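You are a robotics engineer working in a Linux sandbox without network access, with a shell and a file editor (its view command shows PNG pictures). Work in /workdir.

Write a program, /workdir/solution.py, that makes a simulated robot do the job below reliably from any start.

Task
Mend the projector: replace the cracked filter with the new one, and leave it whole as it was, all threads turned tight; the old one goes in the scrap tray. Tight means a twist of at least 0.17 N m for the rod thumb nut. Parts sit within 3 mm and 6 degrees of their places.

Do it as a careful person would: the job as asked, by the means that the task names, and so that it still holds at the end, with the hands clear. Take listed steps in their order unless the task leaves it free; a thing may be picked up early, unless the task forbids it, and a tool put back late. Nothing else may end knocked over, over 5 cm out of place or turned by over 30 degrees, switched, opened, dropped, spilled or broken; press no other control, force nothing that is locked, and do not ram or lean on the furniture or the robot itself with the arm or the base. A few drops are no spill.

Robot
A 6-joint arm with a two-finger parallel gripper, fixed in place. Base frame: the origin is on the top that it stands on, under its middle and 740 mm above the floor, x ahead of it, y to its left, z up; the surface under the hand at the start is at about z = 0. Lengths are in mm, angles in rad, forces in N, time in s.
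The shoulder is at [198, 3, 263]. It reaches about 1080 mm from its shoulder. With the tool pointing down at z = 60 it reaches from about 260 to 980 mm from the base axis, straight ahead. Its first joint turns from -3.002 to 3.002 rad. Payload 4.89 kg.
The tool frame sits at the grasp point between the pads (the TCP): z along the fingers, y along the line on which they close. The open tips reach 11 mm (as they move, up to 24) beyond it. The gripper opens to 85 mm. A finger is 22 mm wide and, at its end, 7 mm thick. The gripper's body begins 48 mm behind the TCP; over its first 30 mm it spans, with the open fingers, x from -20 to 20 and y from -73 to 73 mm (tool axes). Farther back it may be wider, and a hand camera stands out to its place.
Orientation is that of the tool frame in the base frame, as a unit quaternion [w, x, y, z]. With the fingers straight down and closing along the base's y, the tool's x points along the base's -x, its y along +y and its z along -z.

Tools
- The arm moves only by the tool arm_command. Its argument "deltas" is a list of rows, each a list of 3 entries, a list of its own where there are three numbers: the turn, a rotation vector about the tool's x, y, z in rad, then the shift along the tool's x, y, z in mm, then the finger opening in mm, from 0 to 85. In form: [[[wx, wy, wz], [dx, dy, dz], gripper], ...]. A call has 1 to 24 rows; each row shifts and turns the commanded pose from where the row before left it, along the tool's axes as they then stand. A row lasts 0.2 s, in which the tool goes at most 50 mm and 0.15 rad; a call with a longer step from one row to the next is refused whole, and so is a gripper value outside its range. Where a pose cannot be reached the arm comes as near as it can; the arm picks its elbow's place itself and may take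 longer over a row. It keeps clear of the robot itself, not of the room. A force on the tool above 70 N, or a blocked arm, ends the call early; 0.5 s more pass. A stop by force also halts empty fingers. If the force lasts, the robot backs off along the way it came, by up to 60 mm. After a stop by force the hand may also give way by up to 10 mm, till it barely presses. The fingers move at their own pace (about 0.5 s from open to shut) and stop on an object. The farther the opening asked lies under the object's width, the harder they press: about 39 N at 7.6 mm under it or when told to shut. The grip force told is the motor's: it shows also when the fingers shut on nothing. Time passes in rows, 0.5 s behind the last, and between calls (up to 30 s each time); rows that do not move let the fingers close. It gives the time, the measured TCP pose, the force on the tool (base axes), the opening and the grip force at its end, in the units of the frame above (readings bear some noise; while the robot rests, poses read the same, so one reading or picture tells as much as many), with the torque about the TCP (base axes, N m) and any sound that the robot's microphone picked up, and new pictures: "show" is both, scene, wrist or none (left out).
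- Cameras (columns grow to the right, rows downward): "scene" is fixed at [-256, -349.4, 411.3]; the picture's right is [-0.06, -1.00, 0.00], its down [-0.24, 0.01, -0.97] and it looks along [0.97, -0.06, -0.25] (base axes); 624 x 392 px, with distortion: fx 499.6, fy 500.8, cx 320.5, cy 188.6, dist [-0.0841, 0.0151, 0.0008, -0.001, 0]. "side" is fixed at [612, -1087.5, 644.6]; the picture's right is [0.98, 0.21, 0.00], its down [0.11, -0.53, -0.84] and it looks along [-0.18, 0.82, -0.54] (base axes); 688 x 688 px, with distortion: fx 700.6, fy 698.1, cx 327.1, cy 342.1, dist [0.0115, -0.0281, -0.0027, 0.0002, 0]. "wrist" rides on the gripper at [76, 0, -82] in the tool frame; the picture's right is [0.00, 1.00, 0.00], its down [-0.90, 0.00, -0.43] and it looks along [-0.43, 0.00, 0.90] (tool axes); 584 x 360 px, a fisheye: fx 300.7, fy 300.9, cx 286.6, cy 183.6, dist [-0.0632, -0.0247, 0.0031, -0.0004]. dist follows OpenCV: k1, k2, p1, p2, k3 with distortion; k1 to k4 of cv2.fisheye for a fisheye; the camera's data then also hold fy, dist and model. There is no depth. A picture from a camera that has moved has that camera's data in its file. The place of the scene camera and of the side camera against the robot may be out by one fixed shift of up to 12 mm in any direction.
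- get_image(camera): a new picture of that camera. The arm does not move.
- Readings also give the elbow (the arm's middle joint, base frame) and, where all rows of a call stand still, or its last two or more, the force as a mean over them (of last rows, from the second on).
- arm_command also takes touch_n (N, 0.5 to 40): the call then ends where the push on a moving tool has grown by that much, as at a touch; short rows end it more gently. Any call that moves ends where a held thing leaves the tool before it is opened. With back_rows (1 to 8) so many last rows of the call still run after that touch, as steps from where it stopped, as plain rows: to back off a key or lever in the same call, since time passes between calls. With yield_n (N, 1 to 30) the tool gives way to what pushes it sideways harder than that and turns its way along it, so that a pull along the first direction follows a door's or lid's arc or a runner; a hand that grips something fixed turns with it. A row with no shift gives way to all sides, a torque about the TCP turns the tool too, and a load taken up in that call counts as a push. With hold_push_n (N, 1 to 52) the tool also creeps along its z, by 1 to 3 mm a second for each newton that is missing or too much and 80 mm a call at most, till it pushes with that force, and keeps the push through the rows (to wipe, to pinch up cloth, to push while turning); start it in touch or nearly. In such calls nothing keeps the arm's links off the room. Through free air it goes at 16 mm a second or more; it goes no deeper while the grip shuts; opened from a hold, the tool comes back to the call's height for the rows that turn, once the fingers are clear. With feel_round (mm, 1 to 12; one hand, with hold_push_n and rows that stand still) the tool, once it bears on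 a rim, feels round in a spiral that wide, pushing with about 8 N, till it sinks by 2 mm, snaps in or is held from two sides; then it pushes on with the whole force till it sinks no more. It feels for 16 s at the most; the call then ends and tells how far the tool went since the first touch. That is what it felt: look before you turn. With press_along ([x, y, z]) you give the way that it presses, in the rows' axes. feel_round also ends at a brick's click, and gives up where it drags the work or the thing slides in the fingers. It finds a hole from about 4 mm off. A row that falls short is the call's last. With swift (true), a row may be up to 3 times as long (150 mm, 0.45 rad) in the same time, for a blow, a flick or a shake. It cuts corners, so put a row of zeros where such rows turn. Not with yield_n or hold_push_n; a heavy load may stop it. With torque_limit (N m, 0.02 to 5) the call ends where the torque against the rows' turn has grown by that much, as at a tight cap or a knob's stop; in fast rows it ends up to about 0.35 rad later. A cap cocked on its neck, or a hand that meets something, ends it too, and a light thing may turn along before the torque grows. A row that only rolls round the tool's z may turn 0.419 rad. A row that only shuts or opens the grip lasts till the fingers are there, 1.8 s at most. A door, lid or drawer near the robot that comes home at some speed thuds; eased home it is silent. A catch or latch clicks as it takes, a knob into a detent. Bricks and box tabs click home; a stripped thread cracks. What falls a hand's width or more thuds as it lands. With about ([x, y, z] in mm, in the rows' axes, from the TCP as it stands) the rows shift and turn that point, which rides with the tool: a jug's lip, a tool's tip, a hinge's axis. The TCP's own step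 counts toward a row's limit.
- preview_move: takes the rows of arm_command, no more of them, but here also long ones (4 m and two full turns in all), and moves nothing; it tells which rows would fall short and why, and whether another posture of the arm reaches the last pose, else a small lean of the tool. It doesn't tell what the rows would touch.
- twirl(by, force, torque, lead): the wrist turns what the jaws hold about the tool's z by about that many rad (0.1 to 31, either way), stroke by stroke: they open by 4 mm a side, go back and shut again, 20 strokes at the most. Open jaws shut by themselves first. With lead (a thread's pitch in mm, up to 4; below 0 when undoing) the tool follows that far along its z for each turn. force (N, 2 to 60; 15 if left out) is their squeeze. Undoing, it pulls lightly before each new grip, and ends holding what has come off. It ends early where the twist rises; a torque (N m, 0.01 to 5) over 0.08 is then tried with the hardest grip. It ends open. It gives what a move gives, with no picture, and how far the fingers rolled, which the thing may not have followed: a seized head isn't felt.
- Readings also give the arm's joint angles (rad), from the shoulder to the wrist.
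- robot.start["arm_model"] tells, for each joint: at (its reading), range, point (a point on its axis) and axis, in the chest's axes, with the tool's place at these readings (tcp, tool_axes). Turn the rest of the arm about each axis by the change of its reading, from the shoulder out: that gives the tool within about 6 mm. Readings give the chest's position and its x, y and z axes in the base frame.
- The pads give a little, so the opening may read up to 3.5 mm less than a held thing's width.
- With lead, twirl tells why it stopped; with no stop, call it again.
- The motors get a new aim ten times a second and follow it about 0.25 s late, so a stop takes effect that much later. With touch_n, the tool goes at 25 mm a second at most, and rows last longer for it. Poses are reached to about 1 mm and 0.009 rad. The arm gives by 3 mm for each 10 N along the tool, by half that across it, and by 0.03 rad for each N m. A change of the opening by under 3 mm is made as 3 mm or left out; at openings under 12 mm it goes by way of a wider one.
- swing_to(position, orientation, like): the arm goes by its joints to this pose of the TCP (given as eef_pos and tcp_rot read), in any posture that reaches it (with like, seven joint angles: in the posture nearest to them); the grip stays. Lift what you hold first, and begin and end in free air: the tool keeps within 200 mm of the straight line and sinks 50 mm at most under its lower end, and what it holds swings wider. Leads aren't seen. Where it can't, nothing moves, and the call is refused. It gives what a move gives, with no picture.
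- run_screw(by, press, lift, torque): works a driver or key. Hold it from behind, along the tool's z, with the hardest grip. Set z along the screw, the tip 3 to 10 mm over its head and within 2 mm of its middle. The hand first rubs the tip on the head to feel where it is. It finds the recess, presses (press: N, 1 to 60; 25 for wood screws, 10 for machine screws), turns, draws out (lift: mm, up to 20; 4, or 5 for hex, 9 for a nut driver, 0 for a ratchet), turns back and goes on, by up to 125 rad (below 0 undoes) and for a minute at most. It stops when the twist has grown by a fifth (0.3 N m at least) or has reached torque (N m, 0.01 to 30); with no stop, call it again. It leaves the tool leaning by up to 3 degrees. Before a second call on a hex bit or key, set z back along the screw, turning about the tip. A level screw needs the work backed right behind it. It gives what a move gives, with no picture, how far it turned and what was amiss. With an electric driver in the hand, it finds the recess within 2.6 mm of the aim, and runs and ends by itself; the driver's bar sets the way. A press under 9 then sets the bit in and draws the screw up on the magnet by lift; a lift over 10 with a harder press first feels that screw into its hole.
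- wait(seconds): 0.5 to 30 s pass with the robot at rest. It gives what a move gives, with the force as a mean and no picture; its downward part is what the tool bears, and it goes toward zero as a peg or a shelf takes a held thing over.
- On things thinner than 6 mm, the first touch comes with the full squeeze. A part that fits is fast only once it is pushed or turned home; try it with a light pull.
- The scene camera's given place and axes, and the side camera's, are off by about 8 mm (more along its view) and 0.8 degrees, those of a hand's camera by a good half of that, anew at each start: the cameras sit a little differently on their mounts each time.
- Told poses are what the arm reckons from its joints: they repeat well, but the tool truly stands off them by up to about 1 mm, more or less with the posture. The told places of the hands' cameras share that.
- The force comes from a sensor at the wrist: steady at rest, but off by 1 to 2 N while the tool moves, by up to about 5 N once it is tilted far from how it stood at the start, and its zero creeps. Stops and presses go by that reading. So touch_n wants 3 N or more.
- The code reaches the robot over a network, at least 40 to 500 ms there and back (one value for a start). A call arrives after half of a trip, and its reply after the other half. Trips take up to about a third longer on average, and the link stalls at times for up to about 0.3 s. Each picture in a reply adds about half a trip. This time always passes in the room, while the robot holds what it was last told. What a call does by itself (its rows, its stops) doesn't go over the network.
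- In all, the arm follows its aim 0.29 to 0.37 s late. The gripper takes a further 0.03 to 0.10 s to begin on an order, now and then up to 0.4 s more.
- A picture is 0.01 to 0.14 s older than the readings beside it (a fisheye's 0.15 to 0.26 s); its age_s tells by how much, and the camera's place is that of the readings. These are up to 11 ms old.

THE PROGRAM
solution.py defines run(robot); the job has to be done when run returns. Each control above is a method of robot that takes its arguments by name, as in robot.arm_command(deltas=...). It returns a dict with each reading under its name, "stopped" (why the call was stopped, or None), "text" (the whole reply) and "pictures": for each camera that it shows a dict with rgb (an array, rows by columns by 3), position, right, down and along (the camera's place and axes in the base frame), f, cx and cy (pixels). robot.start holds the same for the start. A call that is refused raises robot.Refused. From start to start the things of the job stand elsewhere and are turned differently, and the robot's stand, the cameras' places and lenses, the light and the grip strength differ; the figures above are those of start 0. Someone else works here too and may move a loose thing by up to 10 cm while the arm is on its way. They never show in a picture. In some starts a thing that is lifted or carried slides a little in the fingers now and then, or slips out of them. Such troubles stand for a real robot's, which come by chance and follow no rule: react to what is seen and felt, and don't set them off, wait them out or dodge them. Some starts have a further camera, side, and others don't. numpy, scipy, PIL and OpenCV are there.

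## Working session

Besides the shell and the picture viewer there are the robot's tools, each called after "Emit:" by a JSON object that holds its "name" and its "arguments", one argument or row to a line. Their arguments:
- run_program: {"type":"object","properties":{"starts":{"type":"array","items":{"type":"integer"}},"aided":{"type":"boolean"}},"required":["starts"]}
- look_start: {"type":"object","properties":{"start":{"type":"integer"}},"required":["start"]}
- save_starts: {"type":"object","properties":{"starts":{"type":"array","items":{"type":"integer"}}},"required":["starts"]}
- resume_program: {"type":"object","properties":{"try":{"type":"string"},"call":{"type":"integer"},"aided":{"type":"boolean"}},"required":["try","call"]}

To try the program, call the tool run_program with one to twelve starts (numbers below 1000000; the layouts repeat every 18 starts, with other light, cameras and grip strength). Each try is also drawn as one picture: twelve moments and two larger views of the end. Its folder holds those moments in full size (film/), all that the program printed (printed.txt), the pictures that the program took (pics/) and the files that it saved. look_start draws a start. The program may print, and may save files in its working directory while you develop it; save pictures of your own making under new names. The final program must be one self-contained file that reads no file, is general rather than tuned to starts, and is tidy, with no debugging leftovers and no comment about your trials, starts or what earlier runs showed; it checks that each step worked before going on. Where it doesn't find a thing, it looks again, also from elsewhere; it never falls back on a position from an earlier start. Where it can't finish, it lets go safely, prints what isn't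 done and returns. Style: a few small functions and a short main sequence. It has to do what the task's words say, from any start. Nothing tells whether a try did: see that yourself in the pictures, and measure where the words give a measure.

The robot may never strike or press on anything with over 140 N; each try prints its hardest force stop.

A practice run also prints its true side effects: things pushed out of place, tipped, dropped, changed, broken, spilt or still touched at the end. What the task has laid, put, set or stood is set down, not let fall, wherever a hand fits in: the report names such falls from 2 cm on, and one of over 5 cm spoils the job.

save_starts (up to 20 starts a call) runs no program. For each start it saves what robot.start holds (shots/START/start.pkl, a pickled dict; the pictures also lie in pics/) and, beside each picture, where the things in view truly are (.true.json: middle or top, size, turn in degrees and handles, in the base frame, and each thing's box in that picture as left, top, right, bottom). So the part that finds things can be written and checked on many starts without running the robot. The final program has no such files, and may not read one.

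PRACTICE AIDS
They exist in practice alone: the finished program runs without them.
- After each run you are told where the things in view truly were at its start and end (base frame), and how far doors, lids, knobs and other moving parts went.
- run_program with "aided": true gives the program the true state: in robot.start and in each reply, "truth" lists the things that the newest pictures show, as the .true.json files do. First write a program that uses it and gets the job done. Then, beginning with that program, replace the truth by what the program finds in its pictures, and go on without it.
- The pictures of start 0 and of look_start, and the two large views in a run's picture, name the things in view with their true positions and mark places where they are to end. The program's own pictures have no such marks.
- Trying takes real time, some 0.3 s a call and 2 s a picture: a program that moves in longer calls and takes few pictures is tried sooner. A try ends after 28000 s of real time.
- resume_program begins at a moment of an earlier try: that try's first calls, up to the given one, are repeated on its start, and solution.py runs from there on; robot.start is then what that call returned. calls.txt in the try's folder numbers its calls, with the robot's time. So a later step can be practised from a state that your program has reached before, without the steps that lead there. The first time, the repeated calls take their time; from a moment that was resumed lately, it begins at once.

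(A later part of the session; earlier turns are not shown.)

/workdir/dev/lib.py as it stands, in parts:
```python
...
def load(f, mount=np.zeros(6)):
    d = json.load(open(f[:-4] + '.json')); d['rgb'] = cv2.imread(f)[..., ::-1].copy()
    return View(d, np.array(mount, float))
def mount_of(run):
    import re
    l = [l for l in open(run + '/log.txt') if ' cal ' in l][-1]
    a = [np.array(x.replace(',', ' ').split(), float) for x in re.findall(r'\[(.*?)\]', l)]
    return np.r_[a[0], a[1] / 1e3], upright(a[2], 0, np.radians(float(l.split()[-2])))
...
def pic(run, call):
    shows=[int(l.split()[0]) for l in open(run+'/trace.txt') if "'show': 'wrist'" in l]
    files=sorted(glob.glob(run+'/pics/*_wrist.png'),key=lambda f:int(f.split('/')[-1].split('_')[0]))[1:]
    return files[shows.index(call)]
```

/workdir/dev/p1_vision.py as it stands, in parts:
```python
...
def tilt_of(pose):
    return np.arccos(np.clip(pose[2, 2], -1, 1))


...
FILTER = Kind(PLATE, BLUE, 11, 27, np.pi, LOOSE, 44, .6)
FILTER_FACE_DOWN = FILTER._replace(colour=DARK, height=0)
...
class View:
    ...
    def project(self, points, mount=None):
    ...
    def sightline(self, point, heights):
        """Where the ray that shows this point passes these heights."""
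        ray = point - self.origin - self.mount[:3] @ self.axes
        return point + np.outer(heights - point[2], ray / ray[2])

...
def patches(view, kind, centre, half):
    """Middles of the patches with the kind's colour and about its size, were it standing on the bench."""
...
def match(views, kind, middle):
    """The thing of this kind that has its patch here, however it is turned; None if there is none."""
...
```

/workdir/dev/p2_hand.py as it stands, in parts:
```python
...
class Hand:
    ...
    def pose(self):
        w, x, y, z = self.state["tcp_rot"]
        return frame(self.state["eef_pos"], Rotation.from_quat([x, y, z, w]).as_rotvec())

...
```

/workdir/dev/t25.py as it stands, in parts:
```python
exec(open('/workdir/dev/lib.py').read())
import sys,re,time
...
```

View /workdir/runs/034_start222/film.png

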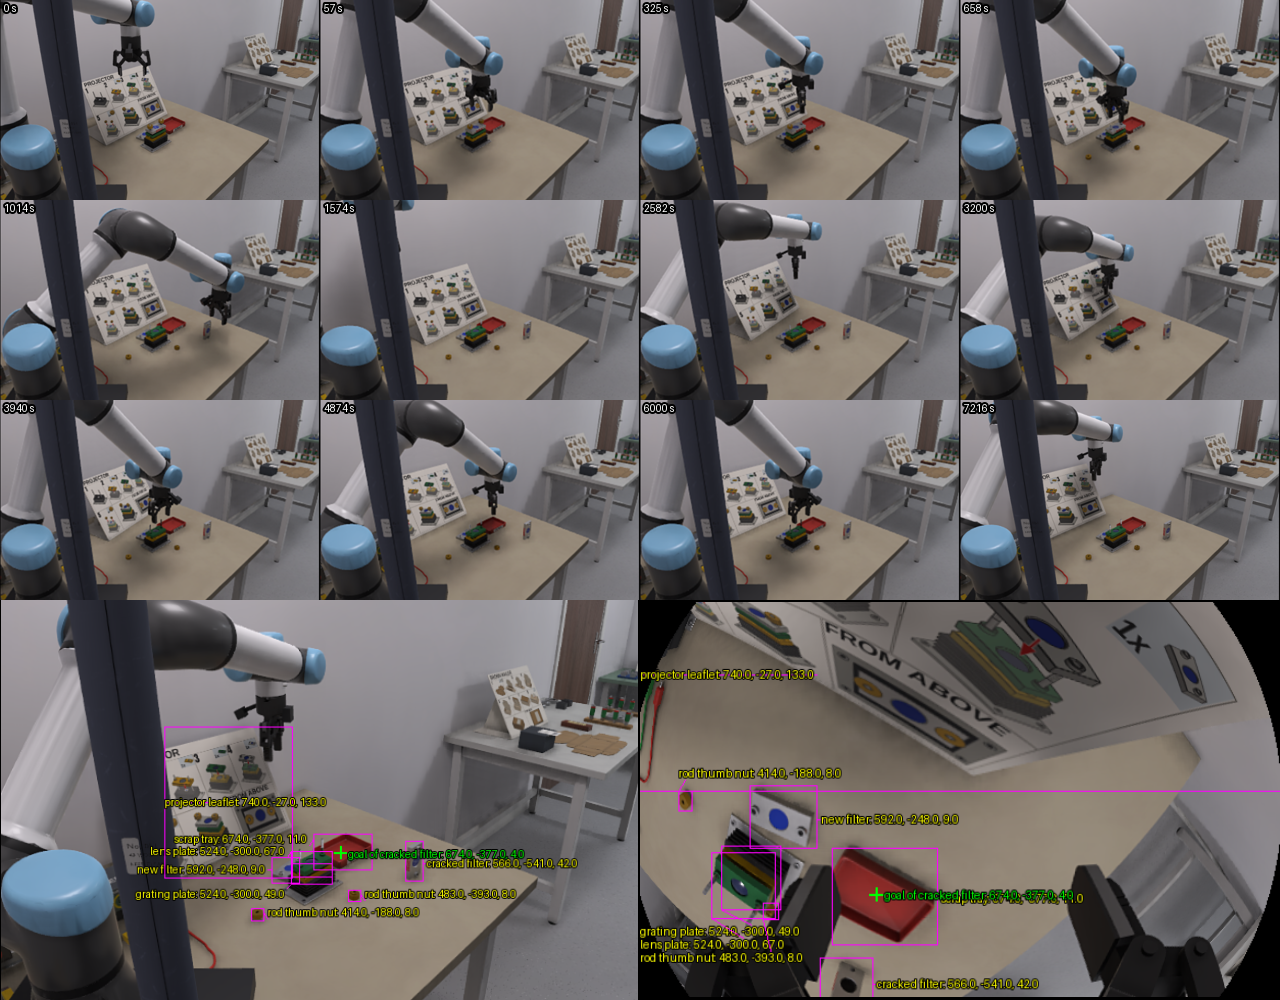

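```bash
cd /workdir; for r in runs/02[346]_* runs/027_*; do echo "$(basename $r): $(grep -v 'mended' $r/printed.txt | sort | uniq -c | tr '\n' ';' | tr -s ' ' | cut -c1-220)"; done; grep -v "costs\|PREVIEW\|travel" runs/034_start227/log.txt | sed 's/array//g' | cut -c1-230 | awk '/scrap_filter/{f=1} f' | head -120
```

```text
023_start100:  3 scrap filter: the part slipped out of the fingers;
023_start101:  1 take off nut: the part slipped out of the fingers;
023_start102:  1 take off nut: the nut does not come off;
023_start103:  2 take off nut: the nut does not come off;
023_start104:  1 fit nut: the nut is not to be seen; 1 take off nut: the part slipped out of the fingers;
023_start105:  2 fit nut: the nut is not to be seen; 1 fit nut: the part could not be lifted; 1 fit nut: the part does not stand where it should; 1 fit nut: the part slipped out of the fingers;
023_start106: 
023_start107:  1 fit filter: the thing is not where it was seen;
023_start108: 
023_start109: 
023_start110: 
023_start111: 
024_start104:  1 fit filter: the part slipped out of the fingers; 1 fit nut: the thing is not where it was seen;
024_start105: 
024_start112: 
024_start113:  10 take off nut: the nut does not come off;
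024_start114:  2 take off nut: the nut does not come off;
024_start115: 
024_start116:  1 scrap filter: the part slipped out of the fingers; 1 take off nut: the nut does not come off;
024_start117:  7 take off nut: the nut does not come off;
024_start118:  1 take off nut: the part slipped out of the fingers;
024_start119: 
024_start120:  2 take off nut: the nut does not come off;
024_start125:  1 fit filter: the part slipped out of the fingers;
026_start113:  2 take off nut: the part could not be lifted;
026_start117: 
026_start121:  1 fit nut: the thing is not where it was seen;
026_start122:  1 fit nut: the nut is not to be seen;
026_start123:  1 fit nut: the thing is not where it was seen; 1 take off nut: the part slipped out of the fingers;
026_start124: 
026_start126:  1 Not done: putting the cracked filter in the tray; fitting the new filter; screwing on the first nut; screwing on the second nut; 13 scrap filter: something is in the way; 2 scrap filter: the arm was stopped on its way
026_start127: 
026_start128: 
026_start129: 
026_start131:  1 take off nut: the part could not be lifted;
026_start135: 
027_start122:  1 fit nut: the part could not be lifted;
027_start126: 
#98 534s == scrap_filter []
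#107 557s seen scrap tray TRAY [ 262.85 -444.75    0.  ] [ 0.  90.1] 0.8 lead [ 264.8 -447.7]
#107 557s TRUTH [['new filte', [337.0, -300.0, 9.0], -89.0, 0], ['rod thumb', [341.0, -170.0, 8.0], -32.0, 0], ['rod thumb', [125.0, -431.0, 8.0], -109.0, 0], ['cracked f', [208.0, -285.0, 85.0], -90.0, 0]]
#116 579s on rods FITTED_FILTER 3 [[1.0, ([-0.15,  0.09,  0.02])]]
#120 587s hover 1.0 [ 0.09 -0.03  0.04] [ 207.91 -284.67  100.32] [90.  0.]
#123 592s straddle 0.02 [ 0.39 -0.13 -0.02]
#124 593s grip 44.0 28.2 [-0.9, 0.9, 1.4]
#127 597s INDUCED DROP [225.7, -329.9, 149.3]
#127 597s SETBACK the part slipped out of the fingers
#127 597s backing out 2 [ 208.1  -284.62  149.47]
#128 598s == scrap_filter []
#137 619s seen scrap tray TRAY [ 263.13 -444.77    0.  ] [ 0.   90.08] 0.85 lead [ 252.04 -461.13]
#137 619s TRUTH [['new filte', [337.0, -300.0, 9.0], -89.0, 0], ['rod thumb', [341.0, -170.0, 8.0], -32.0, 0], ['rod thumb', [125.0, -431.0, 8.0], -109.0, 0], ['cracked f', [208.0, -285.0, 85.0], -90.0, 0]]
#146 640s on rods FITTED_FILTER 3 [[1.0, ([ 0.05, -0.02, -0.52])]]
#150 647s hover 1.0 [-0.05  0.14  0.47] [ 208.11 -284.78   99.78] [90.  0.]
#155 654s straddle 0.42 [0.39 0.38 0.42]
#156 655s grip 44.0 28.1 [-1.5, 0.0, 0.8]
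#159 660s INDUCED DROP [234.2, -352.5, 149.9]
#159 660s SETBACK the part slipped out of the fingers
#159 660s backing out 3 [ 208.45 -284.64  149.97]
#160 661s == scrap_filter []
#169 682s seen scrap tray TRAY [ 262.82 -444.84    0.  ] [ 0.   90.05] 0.86 lead [ 251.44 -460.63]
#169 682s TRUTH [['new filte', [338.0, -300.0, 9.0], -89.0, 0], ['rod thumb', [341.0, -170.0, 8.0], -32.0, 0], ['rod thumb', [125.0, -431.0, 8.0], -109.0, 0], ['cracked f', [286.0, -308.0, 9.0], -87.0, 180]]
#178 702s on rods FITTED_FILTER 3 [[1.0, ([ -0.43,  -0.21, -19.73])]]
#188 721s seen cracked filter FILTER [ 338.29 -299.92   -0.66] [ 0.19 91.2 ] 0.99 lead [ 338.21 -299.67]
#188 721s seen cracked filter FILTER_FACE_DOWN [ 286.39 -308.5    17.21] [179.86 -86.98] 0.75 lead [ 338.21 -299.67]
#188 721s TRUTH [['new filte', [338.0, -300.0, 9.0], -89.0, 0], ['rod thumb', [341.0, -170.0, 8.0], -32.0, 0], ['rod thumb', [125.0, -431.0, 8.0], -109.0, 0], ['cracked f', [286.0, -308.0, 9.0], -87.0, 180]]
#193 745s hover 0.67 [ 0.36  0.18 -0.34] [ 287.42 -328.48   25.49] [93.02  0.  ]
#196 750s straddle 17.41 [ 0.38 -0.32 17.41]
#197 751s grip 0.0 27.6 [0.3, 0.6, 0.1]
#199 754s SETBACK the part could not be lifted
#199 754s backing out 12 [ 338.36 -299.38   74.8 ]
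#200 757s == scrap_filter []
#210 790s seen scrap tray TRAY [ 262.96 -444.59    0.  ] [ 0.  90.1] 0.85 lead [ 264.5  -449.49]
#210 790s TRUTH [['new filte', [338.0, -300.0, 9.0], -89.0, 0], ['rod thumb', [341.0, -170.0, 8.0], -32.0, 0], ['rod thumb', [125.0, -431.0, 8.0], -109.0, 0], ['cracked f', [286.0, -308.0, 9.0], -87.0, 180]]
#219 812s on rods FITTED_FILTER 3 [[1.0, ([ -0.08,  -0.04, -19.6 ])]]
#229 844s seen cracked filter FILTER [ 338.28 -299.9    -0.67] [ 0.21 91.26] 0.98 lead [ 338.16 -299.39]
#229 844s seen cracked filter FILTER_FACE_DOWN [ 286.44 -308.61   17.16] [179.76 -87.  ] 0.74 lead [ 338.16 -299.39]
#229 844s TRUTH [['new filte', [338.0, -300.0, 9.0], -89.0, 0], ['rod thumb', [341.0, -170.0, 8.0], -32.0, 0], ['rod thumb', [125.0, -431.0, 8.0], -109.0, 0], ['cracked f', [286.0, -308.0, 9.0], -87.0, 180]]
#234 865s hover 0.65 [ 0.05  0.08 -0.46] [ 287.52 -328.58   25.37] [93.  0.]
#240 872s straddle 17.53 [ 0.38 -0.32 17.53]
#241 874s grip 0.0 27.4 [0.0, 1.1, 0.2]
#243 876s SETBACK the part could not be lifted
#243 876s backing out 14 [ 338.23 -299.49   74.74]
#244 880s == scrap_filter []
#254 913s seen scrap tray TRAY [ 262.88 -444.98    0.  ] [ 0.   90.02] 1.0 lead [ 284.77 -448.08]
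#254 913s TRUTH [['new filte', [338.0, -300.0, 9.0], -89.0, 0], ['rod thumb', [341.0, -170.0, 8.0], -32.0, 0], ['rod thumb', [125.0, -431.0, 8.0], -109.0, 0], ['cracked f', [286.0, -308.0, 9.0], -87.0, 180]]
#263 936s on rods FITTED_FILTER 3 [[1.0, ([  0.09,  -0.09, -19.45])]]
#273 955s seen cracked filter FILTER [ 338.32 -299.82   -0.57] [ 0.08 91.18] 0.99 lead [ 338.19 -299.48]
#273 955s seen cracked filter FILTER_FACE_DOWN [ 286.39 -308.49   17.24] [179.4   93.24] 0.72 lead [ 338.19 -299.48]
#273 955s TRUTH [['new filte', [338.0, -300.0, 9.0], -89.0, 0], ['rod thumb', [341.0, -170.0, 8.0], -32.0, 0], ['rod thumb', [125.0, -431.0, 8.0], -109.0, 0], ['cracked f', [286.0, -308.0, 9.0], -87.0, 180]]
#278 970s hover 0.83 [ 0.07  0.2  -0.34] [ 286.46 -308.48   41.89] [174.7   0. ]
#280 975s way out [2.62 2.66 2.5  2.27 2.07 1.81 1.4  0.95 0.57 0.33 0.4  0.89 1.54 2.14 2.6  2.96 3.1  3.12 3.07 2.67 2.41 2.25 2.21 2.28 2.33 2.28 2.26 2.32 2.27 1.96 1.59 1.55 1.71 2.01 2.25 2.44] [86.71 87.66 88.39 88.89 89.15
 82.82 84.26 85.57]
#280 975s drag 9.3 17.49 [ 0. 80.]
#281 980s dragged [286.0, -228.8, 33.9] [-0.9, 2.3, 10.0]
#282 981s == scrap_filter []
#291 1003s seen scrap tray TRAY [ 263.17 -444.82    0.  ] [ 0.   90.08] 0.96 lead [ 265.9 -450.7]
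#291 1003s TRUTH [['new filte', [338.0, -300.0, 9.0], -89.0, 0], ['rod thumb', [341.0, -170.0, 8.0], -32.0, 0], ['rod thumb', [125.0, -431.0, 8.0], -109.0, 0], ['cracked f', [286.0, -230.0, 9.0], -85.0, 180]]
#300 1025s on rods FITTED_FILTER 3 [[1.0, ([  0.21,  -0.17, -19.74])]]
#310 1044s seen cracked filter FILTER [ 338.32 -299.88   -0.72] [ 0.1 91.2] 0.98 lead [ 338.04 -299.57]
#310 1044s seen cracked filter FILTER_FACE_DOWN [ 286.48 -230.43   17.31] [179.54  95.27] 0.84 lead [ 338.04 -299.57]
#310 1044s TRUTH [['new filte', [338.0, -300.0, 9.0], -89.0, 0], ['rod thumb', [341.0, -170.0, 8.0], -32.0, 0], ['rod thumb', [125.0, -431.0, 8.0], -109.0, 0], ['cracked f', [286.0, -230.0, 9.0], -85.0, 180]]
#327 1066s hover 0.72 [ 0.09 -0.06 -0.54] [ 284.67 -210.46   25.65] [95.27  0.  ]
#329 1070s straddle 0.25 [-0.17 -0.04  0.25]
#330 1072s grip 44.0 34.0 [-0.3, 2.5, 4.7]
#335 1084s set down -0.55 [353.5, -217.8, 64.7] 74.49
#337 1086s == scrap_filter []
#346 1121s seen scrap tray TRAY [ 263.28 -444.69    0.  ] [ 0.   90.07] 1.0 lead [ 262.7 -449.2]
#346 1121s TRUTH [['new filte', [338.0, -300.0, 9.0], -89.0, 0], ['rod thumb', [338.0, -169.0, 8.0], -34.0, 0], ['rod thumb', [125.0, -431.0, 8.0], -109.0, 0], ['cracked f', [375.0, -182.0, 9.0], -105.0, 180]]
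#355 1142s on rods FITTED_FILTER 3 [[1.0, ([  0.14,  -0.17, -19.7 ])]]
#365 1162s seen cracked filter FILTER [ 338.09 -299.69   -0.34] [ 0.3  91.19] 0.99 lead [ 337.92 -299.43]
#365 1162s seen cracked filter FILTER_FACE_DOWN [ 375.26 -182.09   17.38] [179.61  75.26] 0.99 lead [ 337.92 -299.43]
#365 1162s TRUTH [['new filte', [338.0, -300.0, 9.0], -89.0, 0], ['rod thumb', [338.0, -169.0, 8.0], -34.0, 0], ['rod thumb', [125.0, -431.0, 8.0], -109.0, 0], ['cracked f', [375.0, -182.0, 9.0], -105.0, 180]]
#375 1197s hover 0.76 [ 0.05 -1.49 -0.61] [ 382.76 -153.75   26.62] [75.26 34.38]
#377 1201s straddle 0.88 [0.14 0.45 0.88]
#378 1202s grip 44.0 34.1 [0.2, 1.8, 3.5]
#384 1216s STOP stopped in row 7: the arm was blocked (hand on something outside); the commanded pose is now the measured one [363.4, -116.3, 88.2]
#385 1218s STOP stopped in row 2: the arm was blocked (hand on something outside); the commanded pose is now the measured one [362.7, -110.3, 98.2]
#385 1218s set down 34.31 [362.7, -110.3, 98.2] 74.49
#385 1218s SETBACK the part does not stand where it should
#385 1218s backing out 19 [ 382.42 -153.61  281.91]
#391 1233s STOP stopped in row 3: the force on the tool passed its limit at 70 N (the readings are from after the stop); the commanded pose is now the measured one [361.4, -172.1, 106.1]
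#391 1233s set down 42.21 [361.4, -172.1, 106.1] 74.49
#391 1233s SETBACK the part does not stand where it should
#391 1233s backing out 19 [ 382.71 -153.56  281.63]
#396 1249s STOP stopped in row 5: the force on the tool passed its limit at 70 N (the readings are from after the stop); the commanded pose is now the measured one [367.4, -149.3, 89.0]
#396 1249s set down 25.11 [367.4, -149.3, 89.0] 74.49
#396 1249s SETBACK the part does not stand where it should
#396 1249s backing out 20 [ 376.3  -158.9   277.12]
#402 1264s STOP stopped in row 3: the force on the tool passed its limit at 70 N (the readings are from after the stop); the commanded pose is now the measured one [356.7, -154.6, 101.6]
#402 1264s set down 37.71 [356.7, -154.6, 101.6] 74.49
#402 1264s SETBACK the part does not stand where it should
#402 1264s backing out 18 [ 366.4  -181.6   269.56]
#409 1283s set down 1.61 [368.6, -163.3, 65.5] 74.49
#411 1286s == scrap_filter []
#421 1323s seen scrap tray TRAY [ 262.7  -444.68    0.  ] [ 0.   90.04] 0.74 lead [ 257.27 -424.99]
#421 1323s TRUTH [['new filte', [338.0, -300.0, 9.0], -89.0, 0], ['rod thumb', [337.0, -170.0, 8.0], -35.0, 0], ['rod thumb', [125.0, -431.0, 8.0], -109.0, 0], ['cracked f', [369.0, -186.0, 17.0], 32.0, 24]]
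#430 1342s on rods FITTED_FILTER 3 [[1.0, ([  0.15,  -0.28, -20.13])]]
#440 1361s seen cracked filter FILTER [ 338.37 -299.86   -0.86] [ 0.07 91.13] 0.98 lead [ 337.84 -299.75]
#440 1361s seen cracked filter FILTER [ 366.75 -182.75    8.02] [23.12 32.4 ] 0.93 lead [ 337.84 -299.75]
#440 1361s TRUTH [['new filte', [338.0, -300.0, 9.0], -89.0, 0], ['rod thumb', [337.0, -170.0, 8.0], -35.0, 0], ['rod thumb', [125.0, -431.0, 8.0], -109.0, 0], ['cracked f', [369.0, -186.0, 17.0], 32.0, 24]]
#445 1388s hover 0.94 [ 0.08 -0.46  0.47] [ 351.51 -196.14   24.3 ] [-147.6    0. ]
#451 1395s straddle 9.5 [ 0.69 -0.46  9.5 ]
#452 1397s STOP stopped in row 1: the force on the tool passed its limit at 70 N (the readings are from after the stop); the commanded pose is now the measured one [352.8, -196.7, 42.8]
#452 1397s grip 28.4 33.4 [2.8, 0.5, 5.5]
#456 1402s SETBACK the part could not be lifted
#456 1402s backing out 6 [ 337.62 -299.88   66.3 ]
#457 1406s == scrap_filter []
#467 1440s seen scrap tray TRAY [ 263.04 -444.61    0.  ] [ 0.   90.03] 0.88 lead [ 264.87 -448.43]
#467 1440s TRUTH [['new filte', [338.0, -300.0, 9.0], -89.0, 0], ['rod thumb', [341.0, -176.0, 8.0], -36.0, 0], ['rod thumb', [125.0, -431.0, 8.0], -109.0, 0], ['cracked f', [362.0, -188.0, 22.0], 39.0, 90]]
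#476 1462s on rods FITTED_FILTER 3 [[1.0, ([  0.08,  -0.21, -19.87])]]
#486 1481s seen cracked filter FILTER [ 338.39 -299.89   -0.63] [ 0.09 91.18] 0.97 lead [ 337.92 -299.29]
#495 1498s seen cracked filter FILTER [ 338.12 -299.62   -0.34] [ 0.76 91.3 ] 0.97 lead [ 232.02 -283.42]
#516 1520s seen cracked filter FILTER [ 338.38 -299.73   -0.76] [ 0.18 91.21] 0.99 lead [ 211.31 -205.25]
#525 1548s seen cracked filter FILTER [ 338.11 -299.25    0.  ] [ 0.63 91.32] 0.99 lead [ 374.   -183.66]
#564 1704s seen cracked filter FILTER [ 338.14 -299.51    0.05] [ 0.25 91.23] 0.98 lead [ 348.07 -250.32]
#573 1743s seen cracked filter FILTER [ 338.16 -299.86    0.26] [ 0.55 91.14] 1.0 lead [ 414.07 -390.86]
#593 1800s seen cracked filter FILTER [ 338.1  -299.4    -0.28] [ 0.17 91.01] 1.0 lead [ 225.08 -333.07]
#613 1869s seen cracked filter FILTER [ 338.23 -299.6    -0.18] [ 0.51 91.24] 0.99 lead [ 325.98 -380.42]
```

View /workdir/runs/034_start227/film.png

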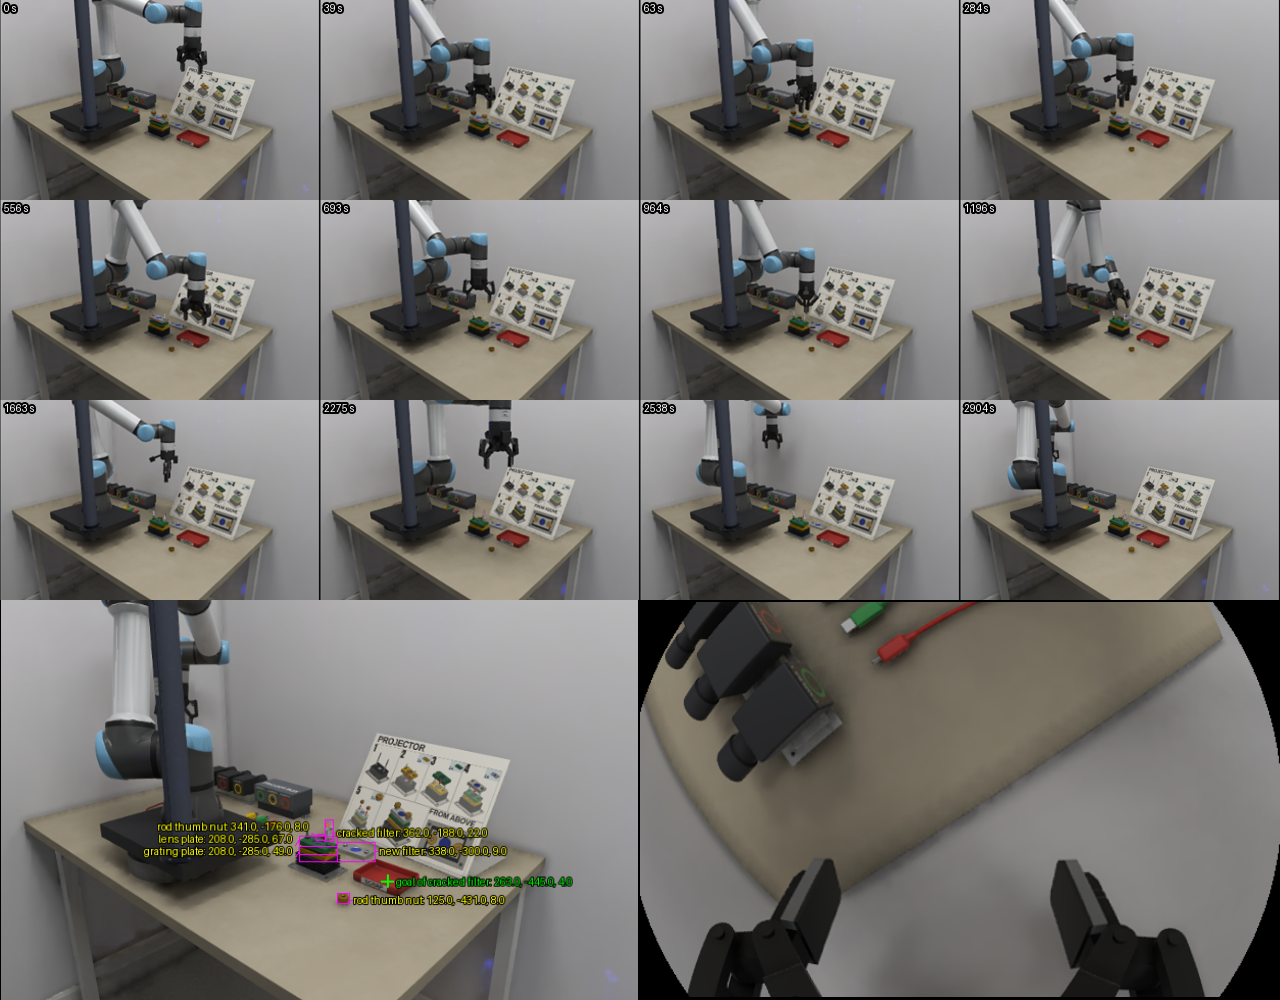

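```bash
cd /workdir; export OMP_NUM_THREADS=1; cat > dev/t26.py <<'P'
exec(open('/workdir/dev/lib.py').read())
ims=[]
for run,last,c in (('runs/034_start222',267,(566,-541,42)),('runs/034_start227',525,(362,-188,22))):
    m,p=mount_of(run)
    shows=[int(x.split()[0]) for x in open(run+'/trace.txt') if "'show': 'wrist'" in x]
    calls=[k for k in shows if k<=last][-3:]
    views=[load(pic(run,k),m) for k in calls]
    row=[]
    for v in views:
        px=v.project(np.array([c],float))[0].astype(int); im=cv2.copyMakeBorder(v.lens['rgb'][...,::-1],80,80,80,80,0)
        row.append(cv2.resize(im[px[1]:px[1]+160,px[0]:px[0]+160],None,fx=2.5,fy=2.5,interpolation=cv2.INTER_CUBIC))
        print(run,v.origin,[(n,[v.sightline(q,np.array([c[2]]))[0].round() for q in patches(v,k,c,128)]) for n,k in (('up',FILTER),('down',FILTER_FACE_DOWN))])
    ims.append(np.hstack(row))
    for k in (FILTER,FILTER_FACE_DOWN):
        t=match(views,k,np.array(c,float)); print('match at truth',t and (t.share,t.pose[:3,3],np.degrees(tilt_of(t.pose))))
cv2.imwrite('dev/edge.png',np.vstack(ims))
P
python3 dev/t26.py | sed 's/array//g'
```

```text
runs/034_start222 [ 630.3 -530.8  182.7] [('up', []), ('down', [])]
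runs/034_start222 [ 544.8 -515.   182.3] [('up', []), ('down', [])]
runs/034_start222 [ 499.1 -588.8  182.4] [('up', [([ 566., -541.,   42.])]), ('down', [([ 579., -523.,   42.])])]
match at truth None
match at truth None
runs/034_start227 [340.5 -65.  183.2] [('up', [([ 339., -285.,   22.])]), ('down', [([ 336., -240.,   22.]), ([ 407., -182.,   22.]), ([ 461., -250.,   22.]), ([ 364., -184.,   22.])])]
runs/034_start227 [302.6 -95.3 183.3] [('up', [([ 336., -287.,   22.])]), ('down', [([ 342., -239.,   22.]), ([ 461., -250.,   22.]), ([ 412., -237.,   22.]), ([ 389., -198.,   22.]), ([ 450., -210.,   22.]), ([ 365., -184.,   22.])])]
runs/034_start227 [ 274.4 -192.1  182.9] [('up', [([ 334., -292.,   22.])]), ('down', [([ 459., -246.,   22.]), ([ 410., -173.,   22.])])]
match at truth (np.float64(0.6212258454106281), ([ 356.6 , -181.25,   22.39]), np.float64(91.90971777191746))
match at truth None
```

View /workdir/dev/edge.png

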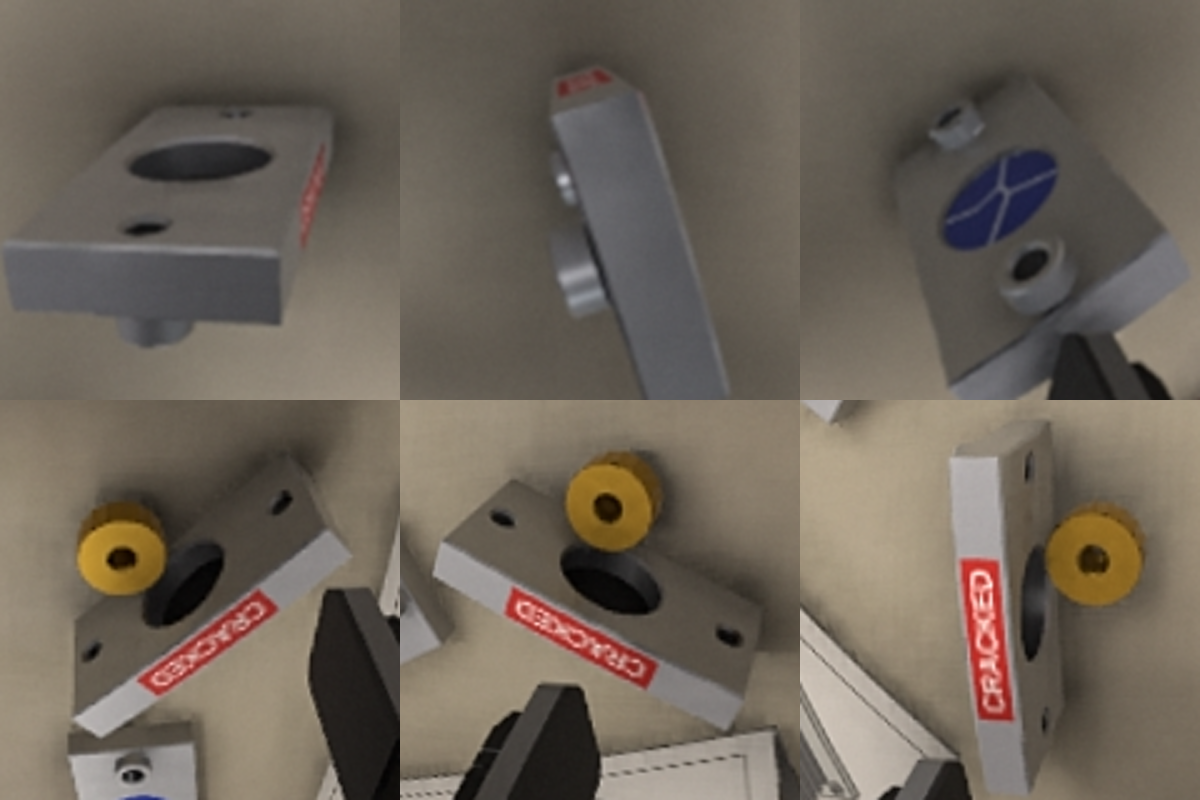

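```bash
cd /workdir; grep -v "costs\|PREVIEW\|TRUTH" runs/034_start227/log.txt | sed 's/array//g' | awk '/not to be seen/{f=1} f' | cut -c1-330 | head -24; grep -B2 -A1 "SETBACK the arm" runs/034_start222/log.txt | grep -v "TRUTH\|PREVIEW" | cut -c1-330 | head -24; for s in 222 227; do grep "as much as was asked" runs/034_start$s/trace.txt | grep "touch_n': 15}" | sed 's/.*eef_pos/eef/' | cut -c1-110 | head -14; echo; done; grep "out of reach" runs/034_start227/trace.txt | sed 's/.*eef_pos/eef/' | cut -c1-330| tail -3
```

```text
#829 2504s SETBACK the cracked filter is not to be seen
#829 2504s backing out 14 [380.49 498.89 379.8 ]
#830 2508s == scrap_filter []
#831 2508s travel [137, 137, 157, 157, 157, 140, 155, 155, 155, 155, 140, 140, 340, 340, 340, 340, 340, 340, 340, 340, 340, 340, 340, 340, 340, 340, 340, 340, 340, 340, 340, 340, 340, 306, 306, 306, 306, 306, 306, 306, 306, 306, 306, 306, 306, 306, 306, 306, 270, 165, 100, 100, 100] [ 263.84 -448.94  100.  ]
#833 2544s SETBACK the arm was stopped on its way
#833 2544s backing out 18 [380.49 498.44 136.53]
#834 2550s == scrap_filter []
#835 2550s travel [137, 137, 137, 137, 137, 140, 140, 140, 140, 140, 140, 140, 139, 340, 340, 340, 340, 340, 340, 340, 340, 340, 340, 340, 340, 340, 340, 340, 340, 340, 340, 340, 340, 340, 307, 307, 307, 307, 307, 307, 307, 307, 306, 306, 306, 306, 306, 306, 286, 220, 205, 140, 100, 100] [ 263.84 -448.94  100.  ]
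#836 2575s SETBACK the arm was stopped on its way
#836 2575s backing out 17 [380.05 499.57 136.79]
#837 2580s == scrap_filter []
#838 2580s travel [137, 137, 137, 137, 137, 140, 155, 155, 155, 140, 140, 140, 139, 340, 340, 340, 340, 340, 340, 340, 340, 340, 340, 340, 340, 340, 340, 340, 340, 340, 340, 340, 340, 340, 307, 307, 307, 307, 307, 307, 307, 307, 306, 306, 306, 306, 306, 306, 306, 260, 135, 100, 100, 100] [ 263.84 -448.94  100.  ]
#839 2605s SETBACK the arm was stopped on its way
#839 2605s backing out 17 [379.27 499.84 136.95]
#840 2610s == scrap_filter []
#841 2610s travel [137, 137, 137, 137, 137, 139, 155, 155, 155, 154, 139, 139, 340, 340, 340, 340, 340, 340, 340, 340, 340, 340, 340, 340, 340, 340, 340, 340, 340, 340, 340, 340, 340, 340, 307, 307, 307, 307, 307, 307, 307, 307, 307, 306, 306, 306, 306, 306, 306, 270, 165, 100, 100, 100] [ 263.84 -448.94  100.  ]
#842 2636s SETBACK the arm was stopped on its way
#842 2636s backing out 18 [378.24 499.87 137.01]
#843 2641s == scrap_filter []
#844 2641s travel [118, 138, 138, 138, 158, 158, 158, 139, 139, 139, 139, 139, 139, 340, 340, 340, 340, 340, 340, 340, 340, 340, 340, 340, 340, 340, 340, 340, 340, 340, 340, 340, 340, 340, 307, 307, 307, 307, 307, 307, 307, 307, 306, 306, 306, 306, 306, 306, 306, 220, 205, 140, 100, 100] [ 263.84 -448.94  100.  ]
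#845 2669s SETBACK the arm was stopped on its way
#845 2669s backing out 18 [374.6  501.5  118.03]
#846 2674s == scrap_filter []
#847 2674s travel [118, 138, 139, 139, 158, 158, 158, 139, 139, 139, 139, 139, 138, 340, 340, 340, 340, 340, 340, 340, 340, 340, 340, 340, 340, 340, 340, 340, 340, 340, 340, 340, 340, 340, 307, 307, 307, 307, 307, 307, 307, 307, 306, 306, 306, 306, 306, 306, 306, 260, 135, 100, 100, 100] [ 263.84 -448.94  100.  ]
#460 1710s travel [233, 233, 233, 241, 340, 340, 340, 340, 340, 340, 340, 340, 340, 340, 340, 306, 306, 220, 136, 136, 136] [578.49  97.74 136.4 ]
#462 1739s SETBACK the arm was stopped on its way
#462 1739s backing out 17 [ 882.98 -189.6   233.13]
--
#503 1842s travel [137, 137, 137, 137, 137, 137, 137, 137, 137, 137, 150, 150, 150, 150, 150, 150, 150, 150, 150, 195] [ 934.15 -246.8   195.4 ]
#504 1868s SETBACK the arm was stopped on its way
#504 1868s backing out 17 [ 543.68 -314.78  136.55]
--
#552 1989s travel [136, 136, 136, 136, 136, 136, 136, 136, 136, 136, 138, 175, 270, 306, 306, 306, 306, 306, 260, 260, 260, 165] [ 916.57 -204.38  165.4 ]
#554 2024s SETBACK the arm was stopped on its way
#554 2024s backing out 21 [ 463.49 -230.35  136.45]
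--
#738 2608s travel [100, 100, 100, 100, 100, 100, 100, 100, 100, 100, 100, 100] [ 943.01 -278.64  100.  ]
#739 2611s SETBACK the arm was stopped on its way
#739 2611s backing out 5 [ 883.   -338.87   99.95]
--
#820 2874s travel [125, 205, 205, 205, 205, 140, 110, 110, 100, 100, 100] [ 926.15 -266.43  100.  ]
#821 2882s SETBACK the arm was stopped on its way
#821 2882s backing out 5 [ 866.18 -266.42  125.01]
--
#869 3010s travel [136, 136, 136, 136, 136, 136, 136, 136, 136, 136, 136, 136, 136, 156, 181, 181, 205, 205, 205, 205, 150] [ 901.51 -261.83  136.4 ]
#870 3037s SETBACK the arm was stopped on its way
#870 3037s backing out 20 [ 470.92 -235.17  136.36]
--
eef': [605.7, 83.9, 178.3], 'tcp_rot': [0.005, 0.545, 0.839, -0.004], 'wrist_force': [-0.1, 0.5, -0.3], 'momen
eef': [920.6, -253.1, 152.7], 'tcp_rot': [-0.006, -0.449, 0.894, 0.007], 'wrist_force': [-1.8, -1.5, 0.3], 'mo
eef': [917.8, -207.3, 203.0], 'tcp_rot': [0.006, -0.589, 0.808, -0.008], 'wrist_force': [-1.9, 0.0, 0.7], 'mom
eef': [912.1, -313.0, 102.7], 'tcp_rot': [0.001, 0.011, 1.0, 0.005], 'wrist_force': [-1.7, -1.4, 0.8], 'moment
eef': [896.6, -268.6, 163.1], 'tcp_rot': [0.006, 0.429, 0.903, 0.006], 'wrist_force': [0.2, -1.9, 1.4], 'momen
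eef': [898.3, -263.2, 173.6], 'tcp_rot': [0.0, 0.326, 0.945, 0.006], 'wrist_force': [-0.5, -0.4, 0.1], 'moment
eef': [873.3, -277.3, 130.8], 'tcp_rot': [0.004, 0.313, 0.95, 0.005], 'wrist_force': [-0.2, -1.7, 1.1], 'momen
eef': [887.7, -283.9, 125.7], 'tcp_rot': [0.003, 0.502, 0.865, 0.005], 'wrist_force': [-0.9, -2.6, 1.5], 'mome
eef': [876.7, -273.0, 140.0], 'tcp_rot': [0.004, 0.354, 0.935, 0.004], 'wrist_force': [-1.0, -0.2, 0.2], 'mome
eef': [912.0, -260.7, 164.0], 'tcp_rot': [0.008, 0.565, 0.825, 0.007], 'wrist_force': [-2.7, -0.4, 1.2], 'mome
eef': [826.8, -182.6, 180.0], 'tcp_rot': [0.0, 0.522, 0.853, 0.005], 'wrist_force': [-1.5, -0.4, 1.1], 'moment
eef': [828.5, -181.7, 184.7], 'tcp_rot': [0.002, 0.403, 0.915, 0.004], 'wrist_force': [-0.9, -0.7, 1.3], 'mome
eef': [820.5, -107.3, 269.2], 'tcp_rot': [0.005, 0.304, 0.953, 0.01], 'wrist_force': [-0.4, -0.8, 2.4], 'momen
eef': [871.9, -242.8, 165.2], 'tcp_rot': [-0.007, 0.119, 0.993, 0.009], 'wrist_force': [0.2, -0.1, 0.7], 'mome

eef': [597.5, 144.7, 340.9], 'tcp_rot': [0.007, 0.022, 1.0, -0.001], 'wrist_force': [-0.3, 2.8, 0.6], 'moment'
eef': [594.9, 165.7, 339.1], 'tcp_rot': [0.0, 0.097, 0.995, 0.004], 'wrist_force': [2.3, 2.2, -0.5], 'moment':
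eef': [595.6, 163.3, 340.1], 'tcp_rot': [0.0, 0.051, 0.999, 0.006], 'wrist_force': [0.0, 1.2, 0.7], 'moment': 
eef': [597.0, 149.8, 340.1], 'tcp_rot': [0.004, 0.018, 1.0, 0.001], 'wrist_force': [-1.3, 0.7, 0.1], 'moment':
eef': [595.6, 155.5, 338.0], 'tcp_rot': [0.002, 0.11, 0.994, 0.013], 'wrist_force': [0.1, 1.6, 0.7], 'moment':
eef': [595.5, 158.5, 340.1], 'tcp_rot': [-0.002, 0.06, 0.998, 0.014], 'wrist_force': [-1.5, 1.3, 0.8], 'moment
eef': [595.9, 155.4, 340.3], 'tcp_rot': [-0.003, 0.013, 1.0, 0.018], 'wrist_force': [0.2, 1.5, -0.2], 'moment'
eef': [594.2, 170.9, 340.0], 'tcp_rot': [-0.004, 0.095, 0.995, 0.02], 'wrist_force': [2.6, 1.5, 0.1], 'moment'
eef': [594.1, 170.0, 339.2], 'tcp_rot': [-0.008, 0.048, 0.999, 0.021], 'wrist_force': [2.1, 1.9, -0.2], 'momen
eef': [594.8, 166.7, 339.2], 'tcp_rot': [-0.009, 0.007, 1.0, 0.022], 'wrist_force': [-2.4, 2.1, 0.2], 'moment'
eef': [594.8, 158.8, 338.2], 'tcp_rot': [-0.003, 0.119, 0.992, 0.028], 'wrist_force': [1.2, 0.9, 0.3], 'moment
eef': [595.3, 170.7, 337.9], 'tcp_rot': [-0.002, 0.054, 0.998, 0.027], 'wrist_force': [1.6, 1.8, 0.2], 'moment
```

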